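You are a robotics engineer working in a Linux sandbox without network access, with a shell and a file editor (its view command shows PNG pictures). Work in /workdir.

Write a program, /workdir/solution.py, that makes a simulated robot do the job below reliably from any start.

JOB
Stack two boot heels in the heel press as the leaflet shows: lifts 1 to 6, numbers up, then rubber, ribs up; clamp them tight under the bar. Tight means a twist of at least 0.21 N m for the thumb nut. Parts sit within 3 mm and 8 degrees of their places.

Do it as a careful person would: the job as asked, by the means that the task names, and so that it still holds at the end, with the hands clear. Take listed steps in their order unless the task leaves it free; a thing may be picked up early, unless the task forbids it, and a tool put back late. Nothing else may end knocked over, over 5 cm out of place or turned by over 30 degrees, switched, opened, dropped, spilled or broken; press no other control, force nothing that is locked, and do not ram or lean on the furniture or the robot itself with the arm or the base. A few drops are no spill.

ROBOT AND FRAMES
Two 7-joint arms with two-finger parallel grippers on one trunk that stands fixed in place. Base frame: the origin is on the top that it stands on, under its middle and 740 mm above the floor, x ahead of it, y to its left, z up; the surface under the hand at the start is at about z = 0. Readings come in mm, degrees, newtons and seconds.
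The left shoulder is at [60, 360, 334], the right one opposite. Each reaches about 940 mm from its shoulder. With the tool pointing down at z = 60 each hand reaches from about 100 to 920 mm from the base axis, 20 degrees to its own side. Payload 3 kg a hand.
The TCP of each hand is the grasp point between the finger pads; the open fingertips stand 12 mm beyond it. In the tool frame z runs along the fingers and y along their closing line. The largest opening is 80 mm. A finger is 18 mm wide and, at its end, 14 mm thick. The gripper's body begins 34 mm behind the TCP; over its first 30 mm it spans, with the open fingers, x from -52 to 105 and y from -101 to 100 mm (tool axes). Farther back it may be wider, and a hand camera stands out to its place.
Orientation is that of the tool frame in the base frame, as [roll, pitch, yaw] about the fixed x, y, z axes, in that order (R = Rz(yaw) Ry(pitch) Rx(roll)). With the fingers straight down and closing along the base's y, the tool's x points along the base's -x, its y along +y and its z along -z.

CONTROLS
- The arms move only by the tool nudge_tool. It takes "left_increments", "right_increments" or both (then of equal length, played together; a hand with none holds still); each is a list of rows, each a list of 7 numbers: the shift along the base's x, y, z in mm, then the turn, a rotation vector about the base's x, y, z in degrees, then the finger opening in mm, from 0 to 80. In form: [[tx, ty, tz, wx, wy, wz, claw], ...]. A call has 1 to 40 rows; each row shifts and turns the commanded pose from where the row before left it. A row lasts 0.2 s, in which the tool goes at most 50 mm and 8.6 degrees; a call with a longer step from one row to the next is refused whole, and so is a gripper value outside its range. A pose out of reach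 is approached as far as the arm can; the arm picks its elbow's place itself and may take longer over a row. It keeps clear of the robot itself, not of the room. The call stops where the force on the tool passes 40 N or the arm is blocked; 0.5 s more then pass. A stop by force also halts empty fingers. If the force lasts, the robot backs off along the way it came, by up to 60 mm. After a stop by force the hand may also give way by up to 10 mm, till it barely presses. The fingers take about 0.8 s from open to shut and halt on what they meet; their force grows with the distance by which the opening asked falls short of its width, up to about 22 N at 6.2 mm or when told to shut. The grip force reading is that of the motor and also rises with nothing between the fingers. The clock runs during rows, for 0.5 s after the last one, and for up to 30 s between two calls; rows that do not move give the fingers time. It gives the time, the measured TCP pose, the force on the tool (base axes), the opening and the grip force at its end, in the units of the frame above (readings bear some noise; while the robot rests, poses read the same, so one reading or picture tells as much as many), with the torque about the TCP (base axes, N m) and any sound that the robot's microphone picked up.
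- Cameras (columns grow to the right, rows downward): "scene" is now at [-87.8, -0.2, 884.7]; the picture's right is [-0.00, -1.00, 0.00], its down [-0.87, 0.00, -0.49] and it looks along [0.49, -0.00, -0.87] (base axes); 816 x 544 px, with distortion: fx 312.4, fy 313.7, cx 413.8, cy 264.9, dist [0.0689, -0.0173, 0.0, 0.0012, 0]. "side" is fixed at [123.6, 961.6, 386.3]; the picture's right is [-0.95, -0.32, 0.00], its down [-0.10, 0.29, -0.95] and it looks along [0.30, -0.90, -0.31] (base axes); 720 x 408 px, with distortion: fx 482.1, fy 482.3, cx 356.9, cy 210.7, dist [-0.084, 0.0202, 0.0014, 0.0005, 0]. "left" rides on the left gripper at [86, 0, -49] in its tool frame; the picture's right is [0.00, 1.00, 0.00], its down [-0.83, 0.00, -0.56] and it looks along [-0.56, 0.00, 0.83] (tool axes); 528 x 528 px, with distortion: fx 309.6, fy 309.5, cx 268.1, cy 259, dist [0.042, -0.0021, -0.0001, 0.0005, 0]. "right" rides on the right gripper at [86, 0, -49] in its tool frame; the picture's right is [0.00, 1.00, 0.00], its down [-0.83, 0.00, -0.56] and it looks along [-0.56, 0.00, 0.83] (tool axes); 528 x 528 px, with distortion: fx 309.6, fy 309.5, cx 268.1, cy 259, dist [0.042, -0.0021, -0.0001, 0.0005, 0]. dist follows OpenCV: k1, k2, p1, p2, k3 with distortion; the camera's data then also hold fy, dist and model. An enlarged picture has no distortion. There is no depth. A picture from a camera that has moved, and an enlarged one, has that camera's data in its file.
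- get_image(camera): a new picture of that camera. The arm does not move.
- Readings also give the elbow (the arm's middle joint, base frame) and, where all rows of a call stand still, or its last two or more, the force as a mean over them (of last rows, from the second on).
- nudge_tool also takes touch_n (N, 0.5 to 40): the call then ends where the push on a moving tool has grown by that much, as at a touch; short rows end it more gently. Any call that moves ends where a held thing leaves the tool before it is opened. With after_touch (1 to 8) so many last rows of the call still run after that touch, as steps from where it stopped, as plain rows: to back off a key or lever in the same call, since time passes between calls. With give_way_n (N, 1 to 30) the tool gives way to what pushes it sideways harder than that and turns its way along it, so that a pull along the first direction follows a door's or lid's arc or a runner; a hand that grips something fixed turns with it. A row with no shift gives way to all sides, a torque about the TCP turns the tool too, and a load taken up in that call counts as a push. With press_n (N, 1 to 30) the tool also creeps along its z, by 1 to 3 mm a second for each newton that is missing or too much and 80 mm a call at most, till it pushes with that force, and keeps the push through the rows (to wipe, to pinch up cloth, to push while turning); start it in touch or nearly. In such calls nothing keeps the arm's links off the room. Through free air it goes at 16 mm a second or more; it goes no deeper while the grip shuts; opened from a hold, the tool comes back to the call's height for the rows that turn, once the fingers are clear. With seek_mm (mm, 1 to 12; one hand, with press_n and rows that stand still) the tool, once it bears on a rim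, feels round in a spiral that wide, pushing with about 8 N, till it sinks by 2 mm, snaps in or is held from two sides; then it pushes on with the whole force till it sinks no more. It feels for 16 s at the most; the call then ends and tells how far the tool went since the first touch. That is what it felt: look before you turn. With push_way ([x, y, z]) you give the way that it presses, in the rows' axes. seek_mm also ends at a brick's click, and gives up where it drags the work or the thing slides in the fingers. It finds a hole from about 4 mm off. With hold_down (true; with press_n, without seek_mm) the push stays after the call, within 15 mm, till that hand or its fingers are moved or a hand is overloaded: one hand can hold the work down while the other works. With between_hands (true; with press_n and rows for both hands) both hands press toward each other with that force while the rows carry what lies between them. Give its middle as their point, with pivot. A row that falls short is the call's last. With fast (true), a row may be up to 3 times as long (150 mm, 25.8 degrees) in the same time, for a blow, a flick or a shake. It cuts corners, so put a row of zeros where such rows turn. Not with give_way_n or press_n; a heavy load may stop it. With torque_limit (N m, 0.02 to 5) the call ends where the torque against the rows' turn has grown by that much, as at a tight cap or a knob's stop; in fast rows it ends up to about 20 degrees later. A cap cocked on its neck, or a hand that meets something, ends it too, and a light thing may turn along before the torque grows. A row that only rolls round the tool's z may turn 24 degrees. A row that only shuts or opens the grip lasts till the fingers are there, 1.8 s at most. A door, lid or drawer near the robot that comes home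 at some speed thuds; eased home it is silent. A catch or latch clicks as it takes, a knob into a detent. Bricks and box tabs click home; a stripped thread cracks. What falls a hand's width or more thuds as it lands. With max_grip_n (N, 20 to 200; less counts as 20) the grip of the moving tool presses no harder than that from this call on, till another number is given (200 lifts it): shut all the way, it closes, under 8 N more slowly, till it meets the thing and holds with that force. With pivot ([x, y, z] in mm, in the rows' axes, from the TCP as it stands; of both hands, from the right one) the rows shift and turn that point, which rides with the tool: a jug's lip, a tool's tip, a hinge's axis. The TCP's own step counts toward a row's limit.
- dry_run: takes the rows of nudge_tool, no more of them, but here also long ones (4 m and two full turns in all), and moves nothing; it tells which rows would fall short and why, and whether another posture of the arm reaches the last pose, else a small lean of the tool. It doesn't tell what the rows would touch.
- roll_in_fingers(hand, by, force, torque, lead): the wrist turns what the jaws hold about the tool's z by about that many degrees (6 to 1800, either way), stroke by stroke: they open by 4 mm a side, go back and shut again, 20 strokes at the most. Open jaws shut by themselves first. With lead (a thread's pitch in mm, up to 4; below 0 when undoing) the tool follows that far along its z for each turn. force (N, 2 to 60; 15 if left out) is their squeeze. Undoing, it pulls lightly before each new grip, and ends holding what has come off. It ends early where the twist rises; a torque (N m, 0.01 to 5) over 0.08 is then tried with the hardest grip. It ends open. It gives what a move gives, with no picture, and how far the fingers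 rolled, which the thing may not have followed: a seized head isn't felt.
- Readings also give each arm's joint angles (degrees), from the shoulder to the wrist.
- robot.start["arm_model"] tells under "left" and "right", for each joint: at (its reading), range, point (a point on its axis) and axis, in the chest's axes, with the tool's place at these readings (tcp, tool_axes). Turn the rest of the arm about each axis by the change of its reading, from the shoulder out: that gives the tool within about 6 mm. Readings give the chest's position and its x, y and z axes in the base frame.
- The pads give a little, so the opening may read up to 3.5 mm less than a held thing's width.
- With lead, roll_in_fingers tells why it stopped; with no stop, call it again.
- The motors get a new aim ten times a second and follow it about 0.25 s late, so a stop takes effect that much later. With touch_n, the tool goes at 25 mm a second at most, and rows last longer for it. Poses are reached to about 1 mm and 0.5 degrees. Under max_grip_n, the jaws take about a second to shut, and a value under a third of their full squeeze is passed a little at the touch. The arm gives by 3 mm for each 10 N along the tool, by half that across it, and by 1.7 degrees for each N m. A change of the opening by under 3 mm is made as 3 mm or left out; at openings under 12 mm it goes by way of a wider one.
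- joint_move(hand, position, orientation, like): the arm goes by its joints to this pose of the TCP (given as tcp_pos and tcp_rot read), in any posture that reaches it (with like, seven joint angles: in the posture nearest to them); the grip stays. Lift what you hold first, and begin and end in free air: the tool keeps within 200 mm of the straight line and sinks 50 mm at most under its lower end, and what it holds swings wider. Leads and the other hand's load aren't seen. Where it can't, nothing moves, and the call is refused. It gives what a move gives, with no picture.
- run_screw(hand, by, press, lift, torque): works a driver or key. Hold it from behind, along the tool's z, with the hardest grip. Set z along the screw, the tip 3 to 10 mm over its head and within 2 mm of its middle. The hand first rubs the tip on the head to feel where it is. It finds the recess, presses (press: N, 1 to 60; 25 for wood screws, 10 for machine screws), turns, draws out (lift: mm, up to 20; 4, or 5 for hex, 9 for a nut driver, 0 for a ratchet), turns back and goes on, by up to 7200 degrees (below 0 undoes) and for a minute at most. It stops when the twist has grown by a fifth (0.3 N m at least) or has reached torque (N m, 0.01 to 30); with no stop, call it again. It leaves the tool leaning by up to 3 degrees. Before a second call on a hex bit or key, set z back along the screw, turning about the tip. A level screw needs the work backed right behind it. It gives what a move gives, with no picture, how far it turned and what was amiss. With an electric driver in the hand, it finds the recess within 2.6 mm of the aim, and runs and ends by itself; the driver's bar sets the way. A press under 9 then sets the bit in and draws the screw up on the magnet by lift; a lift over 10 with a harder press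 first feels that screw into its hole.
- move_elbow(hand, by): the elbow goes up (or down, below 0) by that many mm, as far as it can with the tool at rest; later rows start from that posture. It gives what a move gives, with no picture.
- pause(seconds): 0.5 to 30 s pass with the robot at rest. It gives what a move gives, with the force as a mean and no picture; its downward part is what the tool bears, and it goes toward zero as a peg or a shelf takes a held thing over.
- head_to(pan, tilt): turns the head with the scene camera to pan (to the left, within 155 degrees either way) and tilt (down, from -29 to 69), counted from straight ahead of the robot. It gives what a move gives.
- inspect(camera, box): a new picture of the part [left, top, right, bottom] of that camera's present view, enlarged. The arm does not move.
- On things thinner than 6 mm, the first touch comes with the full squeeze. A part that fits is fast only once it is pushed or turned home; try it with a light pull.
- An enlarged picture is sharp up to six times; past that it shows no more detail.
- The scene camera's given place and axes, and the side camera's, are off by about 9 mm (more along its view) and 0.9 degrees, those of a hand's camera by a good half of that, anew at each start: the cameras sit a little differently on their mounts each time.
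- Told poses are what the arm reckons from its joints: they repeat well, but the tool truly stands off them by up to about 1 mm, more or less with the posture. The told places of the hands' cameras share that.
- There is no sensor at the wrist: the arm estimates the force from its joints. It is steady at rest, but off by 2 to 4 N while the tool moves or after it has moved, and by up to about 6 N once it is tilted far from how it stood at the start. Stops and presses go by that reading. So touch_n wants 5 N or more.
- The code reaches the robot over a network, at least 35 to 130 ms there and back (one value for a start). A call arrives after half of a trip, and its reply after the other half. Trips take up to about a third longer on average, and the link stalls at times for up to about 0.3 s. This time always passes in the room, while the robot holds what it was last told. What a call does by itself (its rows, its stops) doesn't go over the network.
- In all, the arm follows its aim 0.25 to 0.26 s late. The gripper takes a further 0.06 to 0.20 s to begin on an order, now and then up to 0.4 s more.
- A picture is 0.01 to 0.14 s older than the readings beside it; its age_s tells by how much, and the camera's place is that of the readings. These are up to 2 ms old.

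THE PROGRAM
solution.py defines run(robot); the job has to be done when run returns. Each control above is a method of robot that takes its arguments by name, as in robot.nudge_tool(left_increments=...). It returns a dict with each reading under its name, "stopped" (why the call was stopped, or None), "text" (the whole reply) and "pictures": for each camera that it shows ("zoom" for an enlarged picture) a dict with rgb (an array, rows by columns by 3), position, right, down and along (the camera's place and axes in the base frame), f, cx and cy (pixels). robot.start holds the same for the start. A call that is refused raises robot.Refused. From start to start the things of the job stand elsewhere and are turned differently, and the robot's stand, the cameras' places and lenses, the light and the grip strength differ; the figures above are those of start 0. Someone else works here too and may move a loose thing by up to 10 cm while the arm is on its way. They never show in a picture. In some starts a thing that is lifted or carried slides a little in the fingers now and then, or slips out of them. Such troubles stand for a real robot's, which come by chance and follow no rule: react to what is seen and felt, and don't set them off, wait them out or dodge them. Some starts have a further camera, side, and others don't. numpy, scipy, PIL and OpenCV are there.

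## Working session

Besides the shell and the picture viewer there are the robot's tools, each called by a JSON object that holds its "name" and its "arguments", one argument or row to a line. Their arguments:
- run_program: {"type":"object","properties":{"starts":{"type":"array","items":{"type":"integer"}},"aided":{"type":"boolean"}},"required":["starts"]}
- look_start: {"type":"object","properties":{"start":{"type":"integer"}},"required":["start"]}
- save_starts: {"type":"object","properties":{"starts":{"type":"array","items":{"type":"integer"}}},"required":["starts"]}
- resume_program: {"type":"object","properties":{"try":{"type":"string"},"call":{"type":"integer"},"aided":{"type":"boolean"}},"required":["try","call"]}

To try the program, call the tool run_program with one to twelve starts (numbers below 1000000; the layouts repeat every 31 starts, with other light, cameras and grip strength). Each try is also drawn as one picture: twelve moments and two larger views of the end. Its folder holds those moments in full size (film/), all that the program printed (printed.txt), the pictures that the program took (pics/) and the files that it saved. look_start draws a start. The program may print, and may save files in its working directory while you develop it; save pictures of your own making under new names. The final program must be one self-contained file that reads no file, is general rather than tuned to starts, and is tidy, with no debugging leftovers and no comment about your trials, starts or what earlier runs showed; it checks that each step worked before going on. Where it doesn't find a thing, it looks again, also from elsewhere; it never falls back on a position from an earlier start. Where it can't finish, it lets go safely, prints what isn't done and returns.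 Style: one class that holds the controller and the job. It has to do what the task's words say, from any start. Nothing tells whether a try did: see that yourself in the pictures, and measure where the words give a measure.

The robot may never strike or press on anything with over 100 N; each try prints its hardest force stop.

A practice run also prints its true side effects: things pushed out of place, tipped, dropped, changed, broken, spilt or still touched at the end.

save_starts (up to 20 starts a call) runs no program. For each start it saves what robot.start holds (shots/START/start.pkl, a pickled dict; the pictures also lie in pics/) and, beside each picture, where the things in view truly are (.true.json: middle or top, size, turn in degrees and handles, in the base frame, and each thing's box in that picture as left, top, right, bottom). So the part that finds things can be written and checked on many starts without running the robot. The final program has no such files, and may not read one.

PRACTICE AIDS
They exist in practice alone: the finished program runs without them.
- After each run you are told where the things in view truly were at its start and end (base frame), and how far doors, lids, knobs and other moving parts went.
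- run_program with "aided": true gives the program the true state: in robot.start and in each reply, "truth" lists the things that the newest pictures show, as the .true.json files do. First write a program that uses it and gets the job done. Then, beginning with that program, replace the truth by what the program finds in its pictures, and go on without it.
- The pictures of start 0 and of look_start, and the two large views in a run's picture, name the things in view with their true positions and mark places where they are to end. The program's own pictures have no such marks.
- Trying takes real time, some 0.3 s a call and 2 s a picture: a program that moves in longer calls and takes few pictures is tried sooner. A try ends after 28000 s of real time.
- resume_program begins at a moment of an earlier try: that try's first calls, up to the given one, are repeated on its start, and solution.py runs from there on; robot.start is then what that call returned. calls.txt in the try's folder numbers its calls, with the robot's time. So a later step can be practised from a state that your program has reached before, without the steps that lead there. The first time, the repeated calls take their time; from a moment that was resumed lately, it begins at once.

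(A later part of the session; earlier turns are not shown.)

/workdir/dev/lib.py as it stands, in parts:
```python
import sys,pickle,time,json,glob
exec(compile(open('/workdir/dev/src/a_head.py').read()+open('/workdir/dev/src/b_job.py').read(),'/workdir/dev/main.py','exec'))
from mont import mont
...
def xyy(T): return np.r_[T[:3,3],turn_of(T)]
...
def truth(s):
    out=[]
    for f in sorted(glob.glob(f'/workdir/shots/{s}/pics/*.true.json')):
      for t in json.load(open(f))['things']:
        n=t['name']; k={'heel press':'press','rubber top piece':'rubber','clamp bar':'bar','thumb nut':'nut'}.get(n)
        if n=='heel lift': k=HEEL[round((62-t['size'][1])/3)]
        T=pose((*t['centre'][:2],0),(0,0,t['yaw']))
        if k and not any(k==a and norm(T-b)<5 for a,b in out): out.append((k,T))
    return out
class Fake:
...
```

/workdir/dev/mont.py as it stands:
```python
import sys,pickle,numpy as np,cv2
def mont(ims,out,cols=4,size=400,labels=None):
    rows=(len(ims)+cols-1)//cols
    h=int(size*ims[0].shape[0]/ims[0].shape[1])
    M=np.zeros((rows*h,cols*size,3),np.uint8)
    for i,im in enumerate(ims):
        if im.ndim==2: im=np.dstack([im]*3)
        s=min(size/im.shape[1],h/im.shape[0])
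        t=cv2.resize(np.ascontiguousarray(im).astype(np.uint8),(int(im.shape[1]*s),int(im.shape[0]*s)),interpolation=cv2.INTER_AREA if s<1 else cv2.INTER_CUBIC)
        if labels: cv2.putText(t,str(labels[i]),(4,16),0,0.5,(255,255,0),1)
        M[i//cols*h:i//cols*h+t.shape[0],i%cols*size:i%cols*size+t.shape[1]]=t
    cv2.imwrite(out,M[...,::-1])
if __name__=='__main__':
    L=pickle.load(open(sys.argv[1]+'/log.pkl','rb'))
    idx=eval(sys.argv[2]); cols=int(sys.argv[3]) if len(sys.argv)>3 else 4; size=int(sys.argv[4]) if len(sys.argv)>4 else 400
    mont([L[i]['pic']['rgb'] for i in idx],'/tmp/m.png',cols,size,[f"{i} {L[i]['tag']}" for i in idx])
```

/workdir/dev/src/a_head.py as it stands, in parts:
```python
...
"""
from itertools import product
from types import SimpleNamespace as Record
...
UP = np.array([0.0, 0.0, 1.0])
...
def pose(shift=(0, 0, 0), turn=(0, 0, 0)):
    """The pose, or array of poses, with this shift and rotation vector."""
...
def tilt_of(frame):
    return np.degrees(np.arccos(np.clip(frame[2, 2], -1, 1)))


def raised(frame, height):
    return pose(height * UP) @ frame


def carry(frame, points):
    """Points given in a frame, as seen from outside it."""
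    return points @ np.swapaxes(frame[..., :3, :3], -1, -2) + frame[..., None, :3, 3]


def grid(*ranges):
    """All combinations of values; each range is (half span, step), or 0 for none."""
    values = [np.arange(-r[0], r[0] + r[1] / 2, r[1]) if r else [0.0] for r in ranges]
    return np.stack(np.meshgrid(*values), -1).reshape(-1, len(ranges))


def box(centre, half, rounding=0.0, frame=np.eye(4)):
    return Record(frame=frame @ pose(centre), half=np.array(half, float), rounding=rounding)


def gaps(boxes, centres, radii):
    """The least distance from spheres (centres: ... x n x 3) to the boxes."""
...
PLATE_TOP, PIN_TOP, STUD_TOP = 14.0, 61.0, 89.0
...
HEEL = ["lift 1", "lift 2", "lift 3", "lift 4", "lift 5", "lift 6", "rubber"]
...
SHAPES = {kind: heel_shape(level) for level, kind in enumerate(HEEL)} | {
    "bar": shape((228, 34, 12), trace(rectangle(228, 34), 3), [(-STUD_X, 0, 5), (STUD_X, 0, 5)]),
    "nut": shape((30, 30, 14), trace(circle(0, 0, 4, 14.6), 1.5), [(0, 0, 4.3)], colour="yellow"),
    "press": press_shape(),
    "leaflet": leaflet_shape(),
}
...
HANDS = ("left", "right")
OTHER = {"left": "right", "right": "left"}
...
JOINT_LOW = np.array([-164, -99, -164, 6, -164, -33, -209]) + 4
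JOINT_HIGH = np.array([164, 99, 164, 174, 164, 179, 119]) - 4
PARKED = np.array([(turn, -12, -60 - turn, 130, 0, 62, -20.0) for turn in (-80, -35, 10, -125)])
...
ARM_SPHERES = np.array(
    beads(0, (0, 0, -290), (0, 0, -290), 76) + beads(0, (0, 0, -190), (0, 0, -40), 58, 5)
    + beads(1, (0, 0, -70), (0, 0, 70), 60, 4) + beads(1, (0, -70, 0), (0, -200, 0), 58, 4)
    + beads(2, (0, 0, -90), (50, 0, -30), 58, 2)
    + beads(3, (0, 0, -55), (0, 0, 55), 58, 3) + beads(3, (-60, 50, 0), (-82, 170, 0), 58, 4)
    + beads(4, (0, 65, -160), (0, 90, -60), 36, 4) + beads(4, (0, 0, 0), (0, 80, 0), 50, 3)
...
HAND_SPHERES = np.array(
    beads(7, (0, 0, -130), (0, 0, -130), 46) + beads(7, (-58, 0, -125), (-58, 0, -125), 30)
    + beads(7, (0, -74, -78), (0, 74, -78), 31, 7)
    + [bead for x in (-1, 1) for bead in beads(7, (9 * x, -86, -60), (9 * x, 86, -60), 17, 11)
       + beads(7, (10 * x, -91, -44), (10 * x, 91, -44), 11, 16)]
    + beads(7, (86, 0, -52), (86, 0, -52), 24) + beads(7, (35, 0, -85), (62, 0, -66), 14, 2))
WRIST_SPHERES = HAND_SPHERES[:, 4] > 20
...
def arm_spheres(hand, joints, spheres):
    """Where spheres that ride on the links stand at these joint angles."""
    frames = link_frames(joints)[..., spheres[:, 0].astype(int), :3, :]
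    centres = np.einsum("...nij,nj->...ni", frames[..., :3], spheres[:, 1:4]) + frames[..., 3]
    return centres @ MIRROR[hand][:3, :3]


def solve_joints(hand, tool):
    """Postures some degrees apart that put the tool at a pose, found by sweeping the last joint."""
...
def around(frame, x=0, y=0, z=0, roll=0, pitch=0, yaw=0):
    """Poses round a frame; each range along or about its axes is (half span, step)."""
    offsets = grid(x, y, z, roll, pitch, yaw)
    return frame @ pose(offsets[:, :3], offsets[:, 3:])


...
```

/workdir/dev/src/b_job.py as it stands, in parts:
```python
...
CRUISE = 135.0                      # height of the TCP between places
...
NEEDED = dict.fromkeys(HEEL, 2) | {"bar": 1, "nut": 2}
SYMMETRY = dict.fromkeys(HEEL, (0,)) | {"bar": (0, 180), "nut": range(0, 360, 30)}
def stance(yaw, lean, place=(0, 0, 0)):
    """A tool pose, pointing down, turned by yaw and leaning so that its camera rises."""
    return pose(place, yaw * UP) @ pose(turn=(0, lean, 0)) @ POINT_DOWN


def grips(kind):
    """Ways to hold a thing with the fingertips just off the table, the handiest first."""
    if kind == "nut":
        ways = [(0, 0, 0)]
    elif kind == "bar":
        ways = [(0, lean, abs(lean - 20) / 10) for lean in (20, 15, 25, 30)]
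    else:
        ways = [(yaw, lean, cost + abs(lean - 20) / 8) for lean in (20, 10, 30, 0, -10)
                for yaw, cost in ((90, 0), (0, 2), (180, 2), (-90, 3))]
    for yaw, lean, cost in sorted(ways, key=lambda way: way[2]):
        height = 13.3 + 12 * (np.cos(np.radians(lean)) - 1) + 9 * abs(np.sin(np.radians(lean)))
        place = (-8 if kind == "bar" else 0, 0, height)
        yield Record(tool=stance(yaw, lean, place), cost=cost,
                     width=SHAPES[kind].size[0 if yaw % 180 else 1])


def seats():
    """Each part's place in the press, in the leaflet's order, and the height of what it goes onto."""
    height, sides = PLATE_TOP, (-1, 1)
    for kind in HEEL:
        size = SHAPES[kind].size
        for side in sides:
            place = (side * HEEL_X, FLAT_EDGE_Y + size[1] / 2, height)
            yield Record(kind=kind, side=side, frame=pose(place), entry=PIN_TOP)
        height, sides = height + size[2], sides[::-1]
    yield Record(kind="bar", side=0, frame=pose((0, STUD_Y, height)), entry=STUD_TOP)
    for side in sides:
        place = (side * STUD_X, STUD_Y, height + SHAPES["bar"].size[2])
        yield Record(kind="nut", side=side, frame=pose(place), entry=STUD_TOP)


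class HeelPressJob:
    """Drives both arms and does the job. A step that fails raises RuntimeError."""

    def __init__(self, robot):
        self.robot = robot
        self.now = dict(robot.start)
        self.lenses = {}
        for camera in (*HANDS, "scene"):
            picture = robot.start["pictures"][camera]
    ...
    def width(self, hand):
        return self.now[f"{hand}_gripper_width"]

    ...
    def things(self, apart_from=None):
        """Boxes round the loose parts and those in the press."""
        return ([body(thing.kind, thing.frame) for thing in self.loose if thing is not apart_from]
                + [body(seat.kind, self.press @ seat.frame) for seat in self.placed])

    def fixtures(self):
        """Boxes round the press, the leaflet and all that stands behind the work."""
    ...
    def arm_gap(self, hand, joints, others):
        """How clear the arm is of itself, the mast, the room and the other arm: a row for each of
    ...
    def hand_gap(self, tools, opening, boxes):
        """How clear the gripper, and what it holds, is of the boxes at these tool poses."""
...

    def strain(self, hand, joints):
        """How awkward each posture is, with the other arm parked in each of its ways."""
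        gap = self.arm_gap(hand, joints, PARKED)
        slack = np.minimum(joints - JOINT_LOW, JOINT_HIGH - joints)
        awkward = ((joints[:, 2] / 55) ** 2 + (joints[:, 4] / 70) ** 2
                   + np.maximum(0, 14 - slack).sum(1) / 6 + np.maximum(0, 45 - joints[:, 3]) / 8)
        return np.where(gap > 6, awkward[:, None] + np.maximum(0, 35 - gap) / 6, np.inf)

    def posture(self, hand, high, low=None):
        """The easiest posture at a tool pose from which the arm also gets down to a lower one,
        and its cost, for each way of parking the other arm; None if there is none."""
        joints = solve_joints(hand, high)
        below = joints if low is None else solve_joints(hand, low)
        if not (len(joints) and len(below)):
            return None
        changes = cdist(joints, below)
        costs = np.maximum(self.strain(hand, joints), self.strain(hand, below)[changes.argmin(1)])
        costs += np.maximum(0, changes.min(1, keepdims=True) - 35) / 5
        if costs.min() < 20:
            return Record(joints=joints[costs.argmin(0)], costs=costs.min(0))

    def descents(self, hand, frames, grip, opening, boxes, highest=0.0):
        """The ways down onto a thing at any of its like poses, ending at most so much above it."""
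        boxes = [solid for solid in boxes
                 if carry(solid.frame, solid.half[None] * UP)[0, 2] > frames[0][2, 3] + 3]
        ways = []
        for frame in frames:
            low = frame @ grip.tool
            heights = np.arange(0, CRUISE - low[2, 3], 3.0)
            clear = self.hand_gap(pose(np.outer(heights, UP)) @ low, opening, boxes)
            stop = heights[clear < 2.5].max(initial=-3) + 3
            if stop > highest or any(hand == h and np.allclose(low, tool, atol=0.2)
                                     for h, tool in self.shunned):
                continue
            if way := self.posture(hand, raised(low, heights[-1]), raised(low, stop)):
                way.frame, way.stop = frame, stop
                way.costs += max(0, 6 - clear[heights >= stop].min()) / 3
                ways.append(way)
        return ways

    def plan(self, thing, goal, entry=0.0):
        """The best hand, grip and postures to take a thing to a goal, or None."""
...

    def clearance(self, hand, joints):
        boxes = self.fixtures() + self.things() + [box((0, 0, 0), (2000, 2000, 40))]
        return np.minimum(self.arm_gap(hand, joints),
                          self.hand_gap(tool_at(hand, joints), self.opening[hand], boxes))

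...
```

```bash
cd /workdir/dev; cat > why.py <<'EOF'
from lib import *
LEAF=pickle.load(open('/workdir/dev/leaf.pkl','rb')); NUTS=pickle.load(open('/workdir/dev/nuts.pkl','rb'))
def setup(n):
    job=HeelPressJob(Fake(n)); T=truth(n); job.press=[f for k,f in T if k=='press'][0]
    job.loose=[Record(kind=k,frame=f) for k,f in T if k not in('press','nut')]
    N=list(NUTS[n]); N+= [N[0]+(55,10,0)]*(2-len(N))
    job.loose+=[Record(kind='nut',frame=pose(p)) for p in N]
    job.leaflet=LEAF[n]
    return job
def gapparts(job,hand,joints):
    self=job
    spheres = np.r_[ARM_SPHERES, HAND_SPHERES[WRIST_SPHERES]]
    centres, links, radii = arm_spheres(hand, joints, spheres), spheres[:, 0], spheres[:, 4]
    near, far = np.nonzero((links[:, None] <= 1) & (links >= 4) | (links[:, None] <= 3) & (links == 7))
    own = norm(centres[:, near] - centres[:, far], axis=2) - radii[near] - radii[far]
    mast = np.hypot(centres[..., 0] + 10, centres[..., 1]) - radii - 45
    apart=np.max([(norm(centres[:, :, None] - other, axis=3) - radii[:, None] - radii).min((1,2)) for other in arm_spheres(OTHER[hand], PARKED, spheres)],0)
    upper = (links >= 2) & (links < 7)
    room = gaps(self.fixtures() + [box((0, 0, 0), (2000, 2000, 20))], centres[:, upper], radii[upper])
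    return np.c_[own.min(1), mast.min(1), apart - 8, room - 10]
def diag(job,hand,tool):
    j=solve_joints(hand,tool)
    if not len(j): return 'noIK'
    G=gapparts(job,hand,j); s=job.strain(hand,j).min(1); i=s.argmin() if s.min()<99 else G.min(1).argmax()
    return f"s{s[i]:.0f} {'omar'[G[i].argmin()]}{G[i].min():.0f}"
if __name__=='__main__':
    n=int(sys.argv[1]); job=setup(n); x,y=map(float,sys.argv[2:4]); print(xyy(job.press),job.leaflet[:3,3])
    th=min(job.loose,key=lambda t:norm(t.frame[:2,3]-(x,y))); print(th.kind,xyy(th.frame))
    seat=[s for s in seats() if s.kind==th.kind and s.side*(inv(job.press)@th.frame)[0,3]>=0][0]
    for s in seats():
        if s.kind==th.kind: break
        job.placed.append(s); job.loose=[t for t in job.loose if t.kind!=s.kind]
    boxes=job.fixtures()+job.things(th)
    for g in list(grips(th.kind))[:int(sys.argv[4]) if len(sys.argv)>4 else 8]:
        t=g.tool; yaw=round(np.degrees(np.arctan2(-t[0,1],t[1,1]))); lean=round(np.degrees(np.arcsin(t[2,0]))); o=f'{yaw:4d}{lean:4d}'
        for sym in SYMMETRY[th.kind][:2]:
          for nm,F in (('pick',th.frame),('put',job.press@seat.frame)):
            low=F@pose(turn=sym*UP)@g.tool; hs=np.arange(0,CRUISE-low[2,3],3.)
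            bs=[b for b in boxes if carry(b.frame,b.half[None]*UP)[0,2]>F[2,3]+3]
            c=np.array([job.hand_gap(pose(np.outer(hs,UP))@low,g.width+(12 if nm=='pick' else 5),[b]) for b in bs]); stop=hs[c.min(0)<2.5].max(initial=-3)+3
            o+=f"  {nm} gap{c.min():4.0f} b{c.min(1).argmin():<2d} stop{stop:3.0f} L {diag(job,'left',low):9s}{diag(job,'left',raised(low,hs[-1])):9s} R {diag(job,'right',low):9s}{diag(job,'right',raised(low,hs[-1])):9s}|"
        print(o)
EOF
cat > plan_test.py <<'EOF'
from why import *
for n in eval(sys.argv[1]):
    job=setup(n); t=time.time(); o=[]
    for seat in seats():
        th=[x for x in job.loose if x.kind==seat.kind]
        th=max(th,key=lambda x:seat.side*(inv(job.press)@x.frame)[0,3])
        p=job.plan(th,job.press@seat.frame,seat.entry)
        if p:
            g=p.grip.tool; yaw=round(np.degrees(np.arctan2(-g[0,1],g[1,1]))); lean=round(np.degrees(np.arcsin(g[2,0])))
            o.append(f"{p.hand[0]}{p.cost:.0f}")
        else: o.append(f'NO:{seat.kind[-1] if seat.kind[0]=="l" else seat.kind}({th.frame[0,3]:.0f},{th.frame[1,3]:.0f})')
        job.loose=[x for x in job.loose if x is not th]; job.placed.append(seat)
    print(n,job.press[:2,3].astype(int),' '.join(o),flush=True)
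EOF
(python3 plan_test.py "range(0,31,2)" > /tmp/a.txt &  python3 plan_test.py "range(1,31,2)" > /tmp/b.txt; wait); cat /tmp/a.txt /tmp/b.txt | sort -n
```

```text
0 [232  97] NO:1(211,397) r1 l2 r1 l2 l1 l1 r6 l3 l1 r1 r1 r1 l1 r1 r1 r0
1 [262 305] NO:1(149,510) r1 r1 l9 l9 r1 r1 l11 l12 r5 r1 NO:6(493,467) NO:rubber(498,365) r1 NO:bar(357,292) r0 r7
2 [262 102] l30 l1 l3 r1 l1 l2 l1 r2 l1 l1 l1 r1 r1 l1 NO:bar(368,100) r0 r0
3 [230 288] l28 r1 r1 l21 l17 r2 r1 l25 l19 r1 r1 l21 r6 r1 NO:bar(327,299) r0 NO:nut(498,295)
4 [253  90] r4 r1 l1 r2 l1 l1 r1 r4 l2 r2 l1 l2 r1 l1 NO:bar(368,110) l0 r0
5 [226 108] NO:1(184,382) l1 l1 r1 l2 l1 l1 r6 r3 NO:5(482,22) l1 l2 r1 l1 r0 r3 r0
6 [272 312] NO:1(140,510) r1 r1 l4 l4 r2 r1 l31 l4 r1 r1 l5 r5 r1 NO:bar(376,295) r0 r7
7 [239 292] l27 r1 r2 l19 l15 r2 r1 l28 l15 r1 r1 l15 r7 r1 NO:bar(346,295) r0 r8
8 [228 109] r5 r1 l2 r1 l3 l2 l1 r1 l4 r1 r1 l4 r1 r1 r0 l1 r0
9 [257 297] l24 r1 r4 NO:2(327,487) l13 r3 r4 l24 l14 r1 r1 l14 r3 r1 r3 r0 NO:nut(435,279)
10 [244 401] l10 r9 r10 l7 l7 r2 r2 l12 l10 NO:5(458,313) NO:6(466,238) NO:6(482,556) l22 r2 NO:bar(362,382) NO:nut(499,382) l12
11 [198  68] r16 l1 l8 r3 l3 l7 l1 r10 r2 r1 l1 NO:6(413,229) r9 l1 NO:bar(308,67) r2 r0
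12 [261  97] NO:1(178,403) l1 l5 r1 l2 l3 r2 r4 r2 l1 r1 r1 r2 l1 NO:bar(346,97) l0 r0
13 [246 100] NO:1(182,394) l1 r2 r1 l2 l1 r1 r1 r1 l1 l1 r1 r1 l1 NO:bar(346,84) r0 r0
14 [220  89] r14 l3 r2 r1 l3 l8 l1 r6 r3 r1 r1 NO:6(481,272) NO:rubber(474,149) l1 r1 r1 r0
15 [223 104] NO:1(170,295) l1 l2 r1 l2 l2 r1 r2 r3 r1 NO:6(485,-90) r1 r1 r1 r1 l2 r0
16 [257  98] r12 l1 l1 r3 l2 l1 r1 r8 r1 r1 r1 r1 r1 r1 NO:bar(371,102) l0 r0
17 [221 312] l34 r2 r2 l21 l17 r2 r5 l30 l17 r3 r2 l19 NO:rubber(499,356) r2 NO:bar(341,279) r1 l15
18 [223  91] r4 r1 l1 r1 l2 l1 r2 r2 r2 l1 r1 l3 r1 l1 NO:bar(344,115) r1 r0
19 [235 293] l11 r1 r1 l19 l14 r2 r1 NO:4(182,496) NO:5(261,502) NO:5(479,237) r1 NO:6(468,477) r9 r1 r5 r0 l14
20 [245 299] NO:1(135,531) r1 r6 l10 l13 r2 r1 NO:4(249,472) l21 r1 r1 l14 r5 r1 NO:bar(355,308) r0 l14
21 [255 289] l22 r1 r10 l10 l10 r2 r1 l20 l10 r1 r1 l11 l17 r1 NO:bar(375,282) r1 r6
23 [227 115] r3 r1 l3 r1 l3 l2 r1 r3 l3 r1 r1 r2 r1 l1 r0 l1 r0
25 [243 117] l27 r1 l1 r1 l2 l2 r1 r1 r2 r1 NO:6(490,-79) l3 r1 r1 NO:bar(360,104) r0 r0
27 [233 309] l38 r1 r1 r10 l21 r2 r1 l36 l23 NO:5(473,199) r1 NO:6(465,475) NO:rubber(479,380) r1 r1 r0 NO:nut(441,294)
29 [233  86] NO:1(213,365) r1 l4 r4 l4 l2 r1 r2 l3 r1 r1 r1 r1 l1 NO:bar(342,112) l0 r0Traceback (most recent call last):
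  File "/workdir/dev/plan_test.py", line 6, in <module>
    th=max(th,key=lambda x:seat.side*(inv(job.press)@x.frame)[0,3])
ValueError: max() iterable argument is empty
```

```bash
cd /workdir/dev; python3 - <<'EOF'
s=open('src/b_job.py').read()
a=s.index('def grips(kind):'); b=s.index('def seats():')
s=s[:a]+'''def grip(kind, yaw, lean, cost, offset=0):
    """A way to hold a thing, with the fingertips just off the table."""
    height = 13.3 + 12 * (np.cos(np.radians(lean)) - 1) + 9 * abs(np.sin(np.radians(lean)))
    x, y, _ = carry(pose((-offset, 0, 0)) @ pose(turn=-yaw * UP), SHAPES[kind].rim[:, 0]).T
    near, far = y[abs(x) < 10].min(), y[abs(x) < 10].max()
    tool = pose(turn=yaw * UP) @ stance(0, lean, (offset, (near + far) / 2, height))
    return Record(tool=tool, width=far - near, cost=cost + abs(lean - 20) / 8 * (kind != "nut"),
                  carries=abs(offset) < 30)


def grips(kind):
    """Ways to hold a thing, the handiest first. Those that don't carry it can slide it."""
    if kind == "nut":
        ways = [grip(kind, 0, 0, 0)]
    elif kind == "bar":
        ways = [grip(kind, 0, lean, abs(offset) / 8, offset)
                for lean, offset in product((10, 20, 30, 38), (0, -12, -24, -80, -103))]
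    else:
        yaws = {90: 0, 0: 2, 180: 2, -90: 2, 70: 3, 110: 3, -70: 4, -110: 4}
        ways = [grip(kind, yaw, lean, yaws[yaw]) for yaw, lean in product(yaws, (-10, 0, 10, 20, 30))]
    return sorted(ways, key=lambda way: way.cost)


'''+s[b:]
s=s.replace("height, sides = PLATE_TOP, (-1, 1)","height, sides = PLATE_TOP, (1, -1)")
s=s.replace("height, sides = height + size[2], sides[::-1]","height += size[2]")
a=s.index('    def strain('); b=s.index('    def clearance(')
s=s[:a]+'''    def strain(self, hand, joints):
        """How awkward each posture is, with the other arm parked in each of its ways."""
        slack = np.minimum(joints - JOINT_LOW, JOINT_HIGH - joints)
        awkward = ((joints[:, 2] / 55) ** 2 + (joints[:, 4] / 70) ** 2
                   + np.maximum(0, 14 - slack).sum(1) / 6 + np.maximum(0, 45 - joints[:, 3]) / 8)
        gap, easiest = np.zeros((len(joints), len(PARKED))), awkward.argsort()[:40]
        gap[easiest] = self.arm_gap(hand, joints[easiest], PARKED)
        return np.where(gap > 6, awkward[:, None] + np.maximum(0, 35 - gap) / 6, np.inf)

    def posture(self, hand, high, low=None):
        """The easiest posture at a tool pose from which the arm also gets down to a lower one,
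        and its cost, for each way of parking the other arm; None if there is none."""
        joints = solve_joints(hand, high)
        below = joints if low is None else solve_joints(hand, low)
        if not (len(joints) and len(below)):
            return None
        changes = cdist(joints, below)
        costs = np.maximum(self.strain(hand, joints), self.strain(hand, below)[changes.argmin(1)])
        costs += np.maximum(0, changes.min(1, keepdims=True) - 35) / 5
        if costs.min() < 20:
            return Record(joints=joints[costs.argmin(0)], costs=costs.min(0))

    def descents(self, hand, low, opening, boxes, highest):
        """The way down to a tool pose, or to at most so much above it, as a list of one or none."""
        heights = np.arange(0, CRUISE - low[2, 3], 3.0)
        clear = self.hand_gap(pose(np.outer(heights, UP)) @ low, opening, boxes)
        stop = heights[clear < 2.5].max(initial=-3) + 3
        shunned = any(hand == other and np.allclose(low, tool, atol=0.2) for other, tool in self.shunned)
        way = stop <= highest and not shunned and self.posture(hand, raised(low, heights[-1]), raised(low, stop))
        if not way:
            return []
        way.low, way.stop = low, stop
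        way.costs += max(0, 6 - clear[heights >= stop].min()) / 3 + stop / 8
        return [way]

    def access(self, thing, frame, room, highest=0.0):
        """A function that tells a hand's ways to hold a thing at a pose with its grip of some rank."""
        boxes = [solid for solid in self.fixtures() + self.things(apart_from=thing)
                 if carry(solid.frame, solid.half[None] * UP)[0, 2] > frame[2, 3] + 3]

        @cache
        def ways(hand, rank):
            grip = GRIPS[thing.kind][rank]
            return [way for turn in SYMMETRY[thing.kind] for way in self.descents(
                hand, frame @ pose(turn=turn * UP) @ grip.tool, grip.width + room, boxes, highest)]
        return ways

    @staticmethod
    def transfer(kind, source, target, sliding=False):
        """The best hand, grip and postures to take a thing from one pose to another."""
        best = Record(cost=np.inf)
        for (rank, grip), hand in product(enumerate(GRIPS[kind]), HANDS):
            if grip.cost < best.cost and (sliding or grip.carries):
                for pick in source(hand, rank):
                    for put in target(hand, rank):
                        costs = grip.cost + pick.costs + put.costs + 0.3 * np.arange(len(PARKED))
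                        if costs.min() < best.cost and (not sliding or tilt_of(inv(pick.low) @ put.low) < 1):
                            best = Record(hand=hand, grip=grip, pick=pick, put=put, cost=costs.min(),
                                          parking=costs.argmin(), sliding=sliding)
        return best

    def free_places(self, thing):
        """Poses on the table that a thing could be brought to: the bar by sliding, others by air."""
        boxes, middle = self.fixtures() + self.things(apart_from=thing), self.press[1, 3]
        if thing.kind == "bar":
            places = around(thing.frame, (180, 60), (40, 20))
            sweeps = np.linspace(thing.frame, places, 12, axis=1)
            clear = gaps(boxes, carry(sweeps, grid((100, 20), 0, 0)), 20).min(1)
            handy = thing.frame[:3, 3] + (60, -200, 0)
        else:
            places = pose(grid((120, 30), (270, 30), 0) + (290, middle, 0), -90 * UP)
            clear = gaps(boxes, places[:, None, :3, 3], 55)
            handy = (360, middle - 260, 0)
        places = sorted(places[clear > 0], key=lambda place: norm(place[:3, 3] - handy))
        while places:
            yield (first := places[0])
            places = [place for place in places if norm(place - first) > 70]

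    def plan(self, thing, seat):
        """The transfer of a thing to its seat or, where two are much easier than one, to a free place."""
        goal = self.press @ seat.frame
        source = self.access(thing, thing.frame, 12)
        target = self.access(thing, goal, 5, max(0.0, seat.entry - 12 - goal[2, 3]))
        best = self.transfer(thing.kind, source, target)
        best.place, least = None, best.cost - 7
        for place in islice(self.free_places(thing), 5):
            if least < 3:
                break
            halfway = self.access(thing, place, 12)
            first = self.transfer(thing.kind, source, halfway, sliding=thing.kind == "bar")
            if (cost := first.cost + self.transfer(thing.kind, halfway, target).cost) < least:
                best, best.place, least = first, place, cost - 2
        if best.cost == np.inf:
            raise RuntimeError(f"neither hand can bring the {thing.kind} to the press")
        return best

'''+s[b:]
s=s.replace('class HeelPressJob:','GRIPS = {kind: grips(kind) for kind in NEEDED}\n\n\nclass HeelPressJob:')
s=s.replace("best, best.place, least = first, place, cost - 2","first.place = place\n                best, least = first, cost - 2")
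open('src/b_job.py','w').write(s)
s=open('src/a_head.py').read()
s=s.replace('from itertools import product','from functools import cache\nfrom itertools import islice, product')
open('src/a_head.py','w').write(s)
s=open('lib.py').read()
s=s.replace("k=HEEL[round((62-t['size'][1])/3)]","k=HEEL[round((62-t['size'][1])/3)]")
open('lib.py','w').write(s)
EOF
cat > plan_test.py <<'EOF'
from why import *
for n in eval(sys.argv[1]):
    job=setup(n); t=time.time(); o=[]
    for seat in seats():
        th=[x for x in job.loose if x.kind==seat.kind]
        if not th: o.append('--'); job.placed.append(seat); continue
        th=max(th,key=lambda x:seat.side*(inv(job.press)@x.frame)[0,3]); txt=''
        try:
            for k in range(3):
                p=job.plan(th,seat); txt+=f"{p.hand[0]}{p.cost:.0f}"
                if p.place is None: break
                txt+='>'; th.frame=p.place
        except RuntimeError: txt+=f'NO:{seat.kind[-1] if seat.kind[0]=="l" else seat.kind}({th.frame[0,3]:.0f},{th.frame[1,3]:.0f})'
        o.append(txt); job.loose=[x for x in job.loose if x is not th]; job.placed.append(seat)
    print(n,job.press[:2,3].astype(int),' '.join(o),f'{time.time()-t:.0f}s',flush=True)
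EOF
cat > pt.sh <<'EOF'
export OMP_NUM_THREADS=1 OPENBLAS_NUM_THREADS=1
(python3 plan_test.py "list($1)[::2]" > /tmp/a.txt &  python3 plan_test.py "list($1)[1::2]" > /tmp/b.txt; wait); cat /tmp/a.txt /tmp/b.txt | sort -n
EOF
bash pt.sh "range(31)"
```

```text
0 [232  97] r2 r10 l2 r2 l2 l2 l2 r6 l1 l3 r1 r1 l1 r1 r1 r1 r0 6s
1 [262 305] r3 l13>r2 r2 l9 r2 l9 r1 l11 r5 l12 r1 l1>r2 r1 l4>r1 NO:bar(357,292) r0 r7 27s
2 [262 102] l1 r8 l3 l1 l2 l1 l2 r2 l1 l1 l1 r1 l1 r1 r14>r0 r0 r0 7s
3 [230 288] r3 l18>r2 r2 l1>r2 r2 l0>r2 r2 l3>r2 r1 l0>r2 r1 l0>r3 r1 r6 r15>r0 r0 NO:nut(498,295) 30s
4 [253  90] l2 r4 l2 l2 l2 l1 r2 r5 r2 l2 l1 l2 l1 r1 NO:bar(368,110) l0 r0 6s
5 [226 108] r2 NO:1(184,382) l2 l2 l1 l2 l2 r6 r6 r3 l1 l2 l1 r1 r0 r3 r0 9s
6 [272 312] r3 l14>l8 r2 l4 r2 l4 r2 l8>r1 r1 l4 r1 l5 r1 r5 NO:bar(376,295) r0 r7 17s
7 [239 292] r2 l29 r2 l5>r5 r2 l0>r2 r2 l4>r2 r1 l0>r2 r1 l0>r2 r1 r7 r12>r0 r0 r8 28s
8 [228 109] r2 r5 l3 r2 l2 l3 l2 r2 r1 l4 r1 l4 r1 r1 r0 l1 r0 6s
9 [257 297] r2 l17>r2 r4 l1>r2 r3 l0>r2 r4 l4>r2 r1 l1>r2 r1 l0>r2 r1 r3 r4 r0 NO:nut(435,279) 25s
10 [244 401] r9 l11 r12 l7 r2 l7 r2 l12 r2>r2 l10 r1>r2 l15 r2 l1>r6 r12>r5 l1>r3 l12 59s
11 [198  68] r2 r12 l10 r3 l7 l3 r2 r10 r1 r2 l1 r3 l1 r7 l15>r2 r2 r0 15s
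12 [261  97] l4 NO:1(178,403) r6 r2 l3 l2 r2 r5 l1 r2 r1 r1 l1 r2 NO:bar(346,97) l0 r0 10s
13 [246 100] l3 NO:1(182,394) r2 r2 l2 l2 r2 r2 l1 r1 l1 r1 l1 r1 r13>r0 r0 r0 9s
14 [220  89] l4 r14 r2 r2 l7 r4 r2 r6 r1 r3 r1 r4 l1 NO:rubber(474,149) l1 r1 r0 12s
15 [223 104] l4 r10>r2 l2 r2 l2 l2 r2 r2 r1 r3 r7 r1 r1 r1 l1 l2 r0 9s
16 [257  98] r1 r10 l2 r3 l2 l2 r2 r8 r1 r1 r1 r1 r1 r1 r14>r0 l0 r0 11s
17 [221 312] r2 l36 r2 l2>r2 r2 l0>r2 r5 l3>r2 r3 l0>r3 r2 l0>r3 r2 NO:rubber(499,356) r8 r1 l15 28s
18 [223  91] r2 r6 r2 r2 l2 l2 r2 r2 l1 r2 r1 l3 l1 r1 l11>r0 r1 r0 7s
19 [235 293] r2 l11 r2 l19 r2 l0>r2 r2 l16>r2 r4 l4>r2 r1 l1>r2 r1 r9 r4 r0 l0>r6 23s
20 [245 299] r1 l36 r4 l10 r2 l0>r2 r2 l8>r2 r1 l1>r2 r1 l0>r2 r1 r5 r13>r1 r0 l14 27s
21 [255 289] r2 l12>r2 r5 l10 r2 l10 r1 l7>r2 r1 l0>r2 r1 l0>r2 r1 l1>r1 r13>r0 r1 r6 18s
22 [247 200] r4 -- r4 r4 r2 l7 r2 r13>r1 r1 l6 r1 r5 r1 r1 r13>r0 r0 r1 15s
23 [227 115] r2 r3 l3 r2 l2 l3 r2 r3 r1 l3 r1 r2 l1 r1 r0 l1 r0 5s
24 [219 299] r2 NO:1(131,489) r2 l1>r4 r2 l1>r4 r2 l5>r4 r5 l0>r5 r5 l0>r5 r1 l0>r5 r3 r0 NO:nut(500,309) 55s
25 [243 117] r2 r9 l2 r2 l2 l2 l2 r2 r1 r2 r4 l3 r1 r1 r11>r0 r0 r0 8s
26 [240 107] l4 r5 l2 r2 l5 l4 l2 r8 r1 l3 r1 r1 r1 r1 l11>r0 r0 r0 10s
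27 [233 309] r2 l40 r2 r10 r2 l0>r3 r1 l16>r3 r5 l0>r3 r1 l2>r4 r1 l1>r4 r2 r0 NO:nut(441,294) 39s
28 [254  88] r1 r3 l3 r2 l2 l3 r2 r6 r4 l3 r1 r1 l1 r1 r2 l0 r0 6s
29 [233  86] r3 NO:1(213,365) r4 r4 l2 l4 r2 r2 r1 l3 r1 r1 l1 r1 r14>r0 l0 r0 7s
30 [238 411] r2 l13 r2 l9 r6 l11 r2 l13 r4 l10 r3 l10 r3 l10 r14>r7 l1>r4 l13 45s
```

```bash
cd /workdir/dev; python3 - <<'EOF'
s=open('why.py').read()
s=s.replace("for g in list(grips(th.kind))[:int(sys.argv[4]) if len(sys.argv)>4 else 8]:","for g in GRIPS[th.kind]:")
s=s.replace("(('pick',th.frame),('put',job.press@seat.frame)):","[x for x in (('pick',th.frame),('put',job.press@seat.frame)) if x[0]==sys.argv[4]]:")
s=s.replace("        print(o)","        if not (sys.argv[4]=='pick' and o.count('noIK')>=2 and 'sinf' not in o and ' s' not in o.replace(' stop','')): print(o,g.width.round(),t[:2,3].round())")
open('why.py','w').write(s)
EOF
python3 why.py 29 213 365 pick;  python3 why.py 12 178 403 pick
```

```text
[233.  86.   0.   0.   0. -83.] [520.  -9.   4.]
lift 1 [213. 365.   0.   0.   0. -90.]
  90  20  pick gap  -0 b17 stop  6 L sinf o3  noIK      R sinf a-5 sinf a0  | 58.0 [ 0. -0.]
  90  10  pick gap  -1 b17 stop  6 L sinf o-14noIK      R sinf a-22sinf a-10| 58.0 [ 0. -0.]
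  90  30  pick gap   0 b17 stop  6 L s7 o21   noIK      R s4 a13   s4 a15   | 58.0 [ 0. -0.]
   0  20  pick gap  34 b20 stop  0 L sinf o-14sinf o-8  R sinf a-22sinf a-14| 62.0 [ 0. -0.]
 180  20  pick gap  33 b17 stop  0 L sinf o-11sinf o-3  R noIK     noIK     | 62.0 [-0. -0.]
 -90  20  pick gap  -0 b17 stop  6 L noIK     noIK      R sinf a-40sinf a-44| 58.0 [0. 0.]
  90   0  pick gap  -2 b17 stop  9 L sinf o-30noIK      R sinf a-38sinf a-23| 58.0 [ 0. -0.]
  70  20  pick gap   1 b17 stop  3 L s10 o8   noIK      R sinf a0  s5 a7    | 62.0 [ 2. -1.]
 110  20  pick gap   0 b17 stop  6 L s10 o7   noIK      R sinf a-1 sinf a5  | 62.0 [-2. -1.]
   0  10  pick gap  35 b20 stop  0 L sinf o-14sinf o-9  R sinf a-22sinf a-17| 62.0 [ 0. -0.]
   0  30  pick gap  32 b20 stop  0 L sinf o-12noIK      R sinf a-20sinf a-9 | 62.0 [ 0. -0.]
 180  10  pick gap  34 b17 stop  0 L sinf o-13sinf o-8  R sinf a-21sinf a-16| 62.0 [-0. -0.]
 180  30  pick gap  33 b17 stop  0 L sinf o-8 noIK      R noIK     noIK     | 62.0 [-0. -0.]
 -90  10  pick gap  -1 b17 stop  6 L noIK     noIK      R sinf a-20sinf a-25| 58.0 [0. 0.]
 -90  30  pick gap  -0 b17 stop  6 L noIK     noIK      R sinf a-79sinf a-80| 58.0 [0. 0.]
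  90 -10  pick gap  -1 b17 stop  6 L noIK     noIK      R sinf a-48sinf a-30| 58.0 [ 0. -0.]
 -70  20  pick gap   0 b17 stop  6 L noIK     noIK      R sinf a-33sinf a-31| 62.0 [-2. -1.]
-110  20  pick gap  -0 b17 stop  6 L noIK     noIK      R sinf a-30sinf a-63| 62.0 [ 2. -1.]
  70  10  pick gap  -0 b17 stop  6 L sinf o-6 noIK      R sinf a-14sinf a-2 | 62.0 [ 2. -1.]
  70  30  pick gap   1 b17 stop  3 L sinf o-10noIK      R s3 a16   s3 a18   | 62.0 [ 2. -1.]
 110  10  pick gap  -0 b17 stop  6 L sinf o-9 noIK      R sinf a-17sinf a-5 | 62.0 [-2. -1.]
 110  30  pick gap   1 b17 stop  3 L s7 o23   noIK      R noIK     s5 a17   | 62.0 [-2. -1.]
   0   0  pick gap  34 b17 stop  0 L sinf o-15noIK      R sinf a-23sinf a-17| 62.0 [ 0. -0.]
 180   0  pick gap  34 b17 stop  0 L sinf o-15noIK      R sinf a-23sinf a-17| 62.0 [-0. -0.]
 -90   0  pick gap  -2 b17 stop  9 L s11 o7   noIK      R sinf a-1 sinf a-1 | 58.0 [0. 0.]
 -70  10  pick gap  -0 b17 stop  6 L noIK     noIK      R sinf a-14sinf a-16| 62.0 [-2. -1.]
 -70  30  pick gap   1 b17 stop  3 L noIK     noIK      R sinf a-60sinf a-62| 62.0 [-2. -1.]
-110  10  pick gap  -1 b17 stop  6 L noIK     noIK      R sinf a-11sinf a-32| 62.0 [ 2. -1.]
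-110  30  pick gap   1 b17 stop  3 L noIK     noIK      R sinf a-53sinf a-77| 62.0 [ 2. -1.]
  70   0  pick gap  -2 b17 stop  6 L sinf o-19noIK      R sinf a-27sinf a-12| 62.0 [ 2. -1.]
 110   0  pick gap  -1 b17 stop  6 L sinf o-22noIK      R sinf a-30sinf a-15| 62.0 [-2. -1.]
   0 -10  pick gap  34 b17 stop  0 L sinf o-13sinf o-8  R sinf a-21sinf a-16| 62.0 [ 0. -0.]
 180 -10  pick gap  20 b17 stop  0 L sinf o-14sinf o-9  R sinf a-22sinf a-17| 62.0 [-0. -0.]
 -90 -10  pick gap  -1 b17 stop  6 L s6 o30   noIK      R s3 a22   s4 a22   | 58.0 [0. 0.]
 -70   0  pick gap  -1 b17 stop  6 L s11 o11  noIK      R sinf a3  sinf a-3 | 62.0 [-2. -1.]
-110   0  pick gap  -2 b17 stop  6 L s10 o13  noIK      R sinf a5  sinf a-1 | 62.0 [ 2. -1.]
  70 -10  pick gap  -1 b17 stop  6 L noIK     noIK      R sinf a-35sinf a-48| 62.0 [ 2. -1.]
 110 -10  pick gap  -0 b17 stop  6 L noIK     noIK      R sinf a-39sinf a-20| 62.0 [-2. -1.]
 -70 -10  pick gap  -0 b17 stop  6 L s6 o31   noIK      R s4 a21   s5 a17   | 62.0 [-2. -1.]
-110 -10  pick gap  -0 b17 stop  6 L s5 o32   noIK      R s3 a23   s4 a23   | 62.0 [ 2. -1.]
[261.  97.   0.   0.   0. -88.] [560.  87.   4.]
lift 1 [178. 403.   0.   0.   0. -74.]
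  90  20  pick gap  36 b19 stop  0 L sinf o-20noIK      R noIK     sinf a-27| 58.0 [ 0. -0.]
  90  10  pick gap  39 b19 stop  0 L sinf o-38noIK      R sinf a-46sinf a-36| 58.0 [ 0. -0.]
  90  30  pick gap  31 b19 stop  0 L sinf o-2 noIK      R noIK     noIK     | 58.0 [ 0. -0.]
   0  20  pick gap  64 b19 stop  0 L sinf o-37noIK      R sinf a-45sinf a-41| 62.0 [ 0. -0.]
 180  20  pick gap  70 b19 stop  0 L sinf o-30noIK      R noIK     noIK     | 62.0 [-0. -0.]
 -90  20  pick gap  40 b19 stop  0 L noIK     noIK      R sinf a-67sinf a-71| 58.0 [0. 0.]
  90   0  pick gap  40 b19 stop  0 L noIK     noIK      R sinf a-62sinf a-50| 58.0 [ 0. -0.]
  70  20  pick gap  46 b19 stop  0 L sinf o-13noIK      R sinf a-21sinf a-18| 62.0 [ 2. -1.]
 110  20  pick gap  36 b19 stop  0 L sinf o-17noIK      R noIK     noIK     | 62.0 [-2. -1.]
   0  10  pick gap  71 b19 stop  0 L sinf o-37noIK      R sinf a-45sinf a-45| 62.0 [ 0. -0.]
   0  30  pick gap  56 b19 stop  0 L sinf o-35noIK      R sinf a-43sinf a-35| 62.0 [ 0. -0.]
 180  10  pick gap  56 b19 stop  0 L sinf o-34noIK      R noIK     sinf a-80| 62.0 [-0. -0.]
 180  30  pick gap  71 b19 stop  0 L sinf o-26noIK      R noIK     noIK     | 62.0 [-0. -0.]
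 -90  10  pick gap  40 b19 stop  0 L noIK     noIK      R sinf a-46sinf a-66| 58.0 [0. 0.]
 -90  30  pick gap  40 b19 stop  0 L noIK     noIK      R sinf a-100sinf a-87| 58.0 [0. 0.]
  90 -10  pick gap  40 b19 stop  0 L noIK     noIK      R sinf a-75sinf a-66| 58.0 [ 0. -0.]
 -70  20  pick gap  36 b19 stop  0 L noIK     noIK      R sinf a-60sinf a-55| 62.0 [-2. -1.]
-110  20  pick gap  49 b19 stop  0 L noIK     noIK      R sinf a-52sinf a-84| 62.0 [ 2. -1.]
  70  10  pick gap  49 b19 stop  0 L sinf o-27noIK      R sinf a-35sinf a-25| 62.0 [ 2. -1.]
  70  30  pick gap  39 b19 stop  0 L sinf o2  noIK      R sinf a-6 sinf a-8 | 62.0 [ 2. -1.]
 110  10  pick gap  36 b19 stop  0 L sinf o-33noIK      R noIK     sinf a-35| 62.0 [-2. -1.]
 110  30  pick gap  33 b19 stop  0 L sinf o-0 noIK      R noIK     noIK     | 62.0 [-2. -1.]
   0   0  pick gap  73 b19 stop  0 L noIK     noIK      R sinf a-45sinf a-44| 62.0 [ 0. -0.]
 180   0  pick gap  41 b19 stop  0 L noIK     noIK      R sinf a-45sinf a-44| 62.0 [-0. -0.]
 -90   0  pick gap  40 b19 stop  0 L noIK     noIK      R sinf a-32sinf a-43| 58.0 [0. 0.]
 -70  10  pick gap  36 b19 stop  0 L noIK     noIK      R sinf a-41sinf a-56| 62.0 [-2. -1.]
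 -70  30  pick gap  36 b19 stop  0 L noIK     noIK      R sinf a-79sinf a-75| 62.0 [-2. -1.]
-110  10  pick gap  49 b19 stop  0 L noIK     noIK      R sinf a-43sinf a-72| 62.0 [ 2. -1.]
-110  30  pick gap  48 b19 stop  0 L noIK     noIK      R sinf a-78sinf a-88| 62.0 [ 2. -1.]
  70   0  pick gap  50 b19 stop  0 L noIK     noIK      R sinf a-47sinf a-44| 62.0 [ 2. -1.]
 110   0  pick gap  35 b19 stop  0 L noIK     noIK      R sinf a-56sinf a-45| 62.0 [-2. -1.]
   0 -10  pick gap  72 b19 stop  0 L sinf o-34noIK      R noIK     sinf a-80| 62.0 [ 0. -0.]
 180 -10  pick gap  29 b19 stop  0 L sinf o-37noIK      R sinf a-45sinf a-45| 62.0 [-0. -0.]
 -90 -10  pick gap  39 b19 stop  0 L sinf o2  noIK      R sinf a-25sinf a-21| 58.0 [0. 0.]
 -70   0  pick gap  35 b19 stop  0 L noIK     noIK      R sinf a-35sinf a-44| 62.0 [-2. -1.]
-110   0  pick gap  50 b19 stop  0 L noIK     noIK      R sinf a-29sinf a-44| 62.0 [ 2. -1.]
  70 -10  pick gap  49 b19 stop  0 L noIK     noIK      R sinf a-54sinf a-72| 62.0 [ 2. -1.]
 110 -10  pick gap  36 b19 stop  0 L noIK     noIK      R sinf a-65sinf a-56| 62.0 [-2. -1.]
 -70 -10  pick gap  36 b19 stop  0 L sinf o3  noIK      R noIK     sinf a-35| 62.0 [-2. -1.]
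-110 -10  pick gap  45 b19 stop  0 L sinf o5  noIK      R sinf a-9 sinf a-11| 62.0 [ 2. -1.]
```

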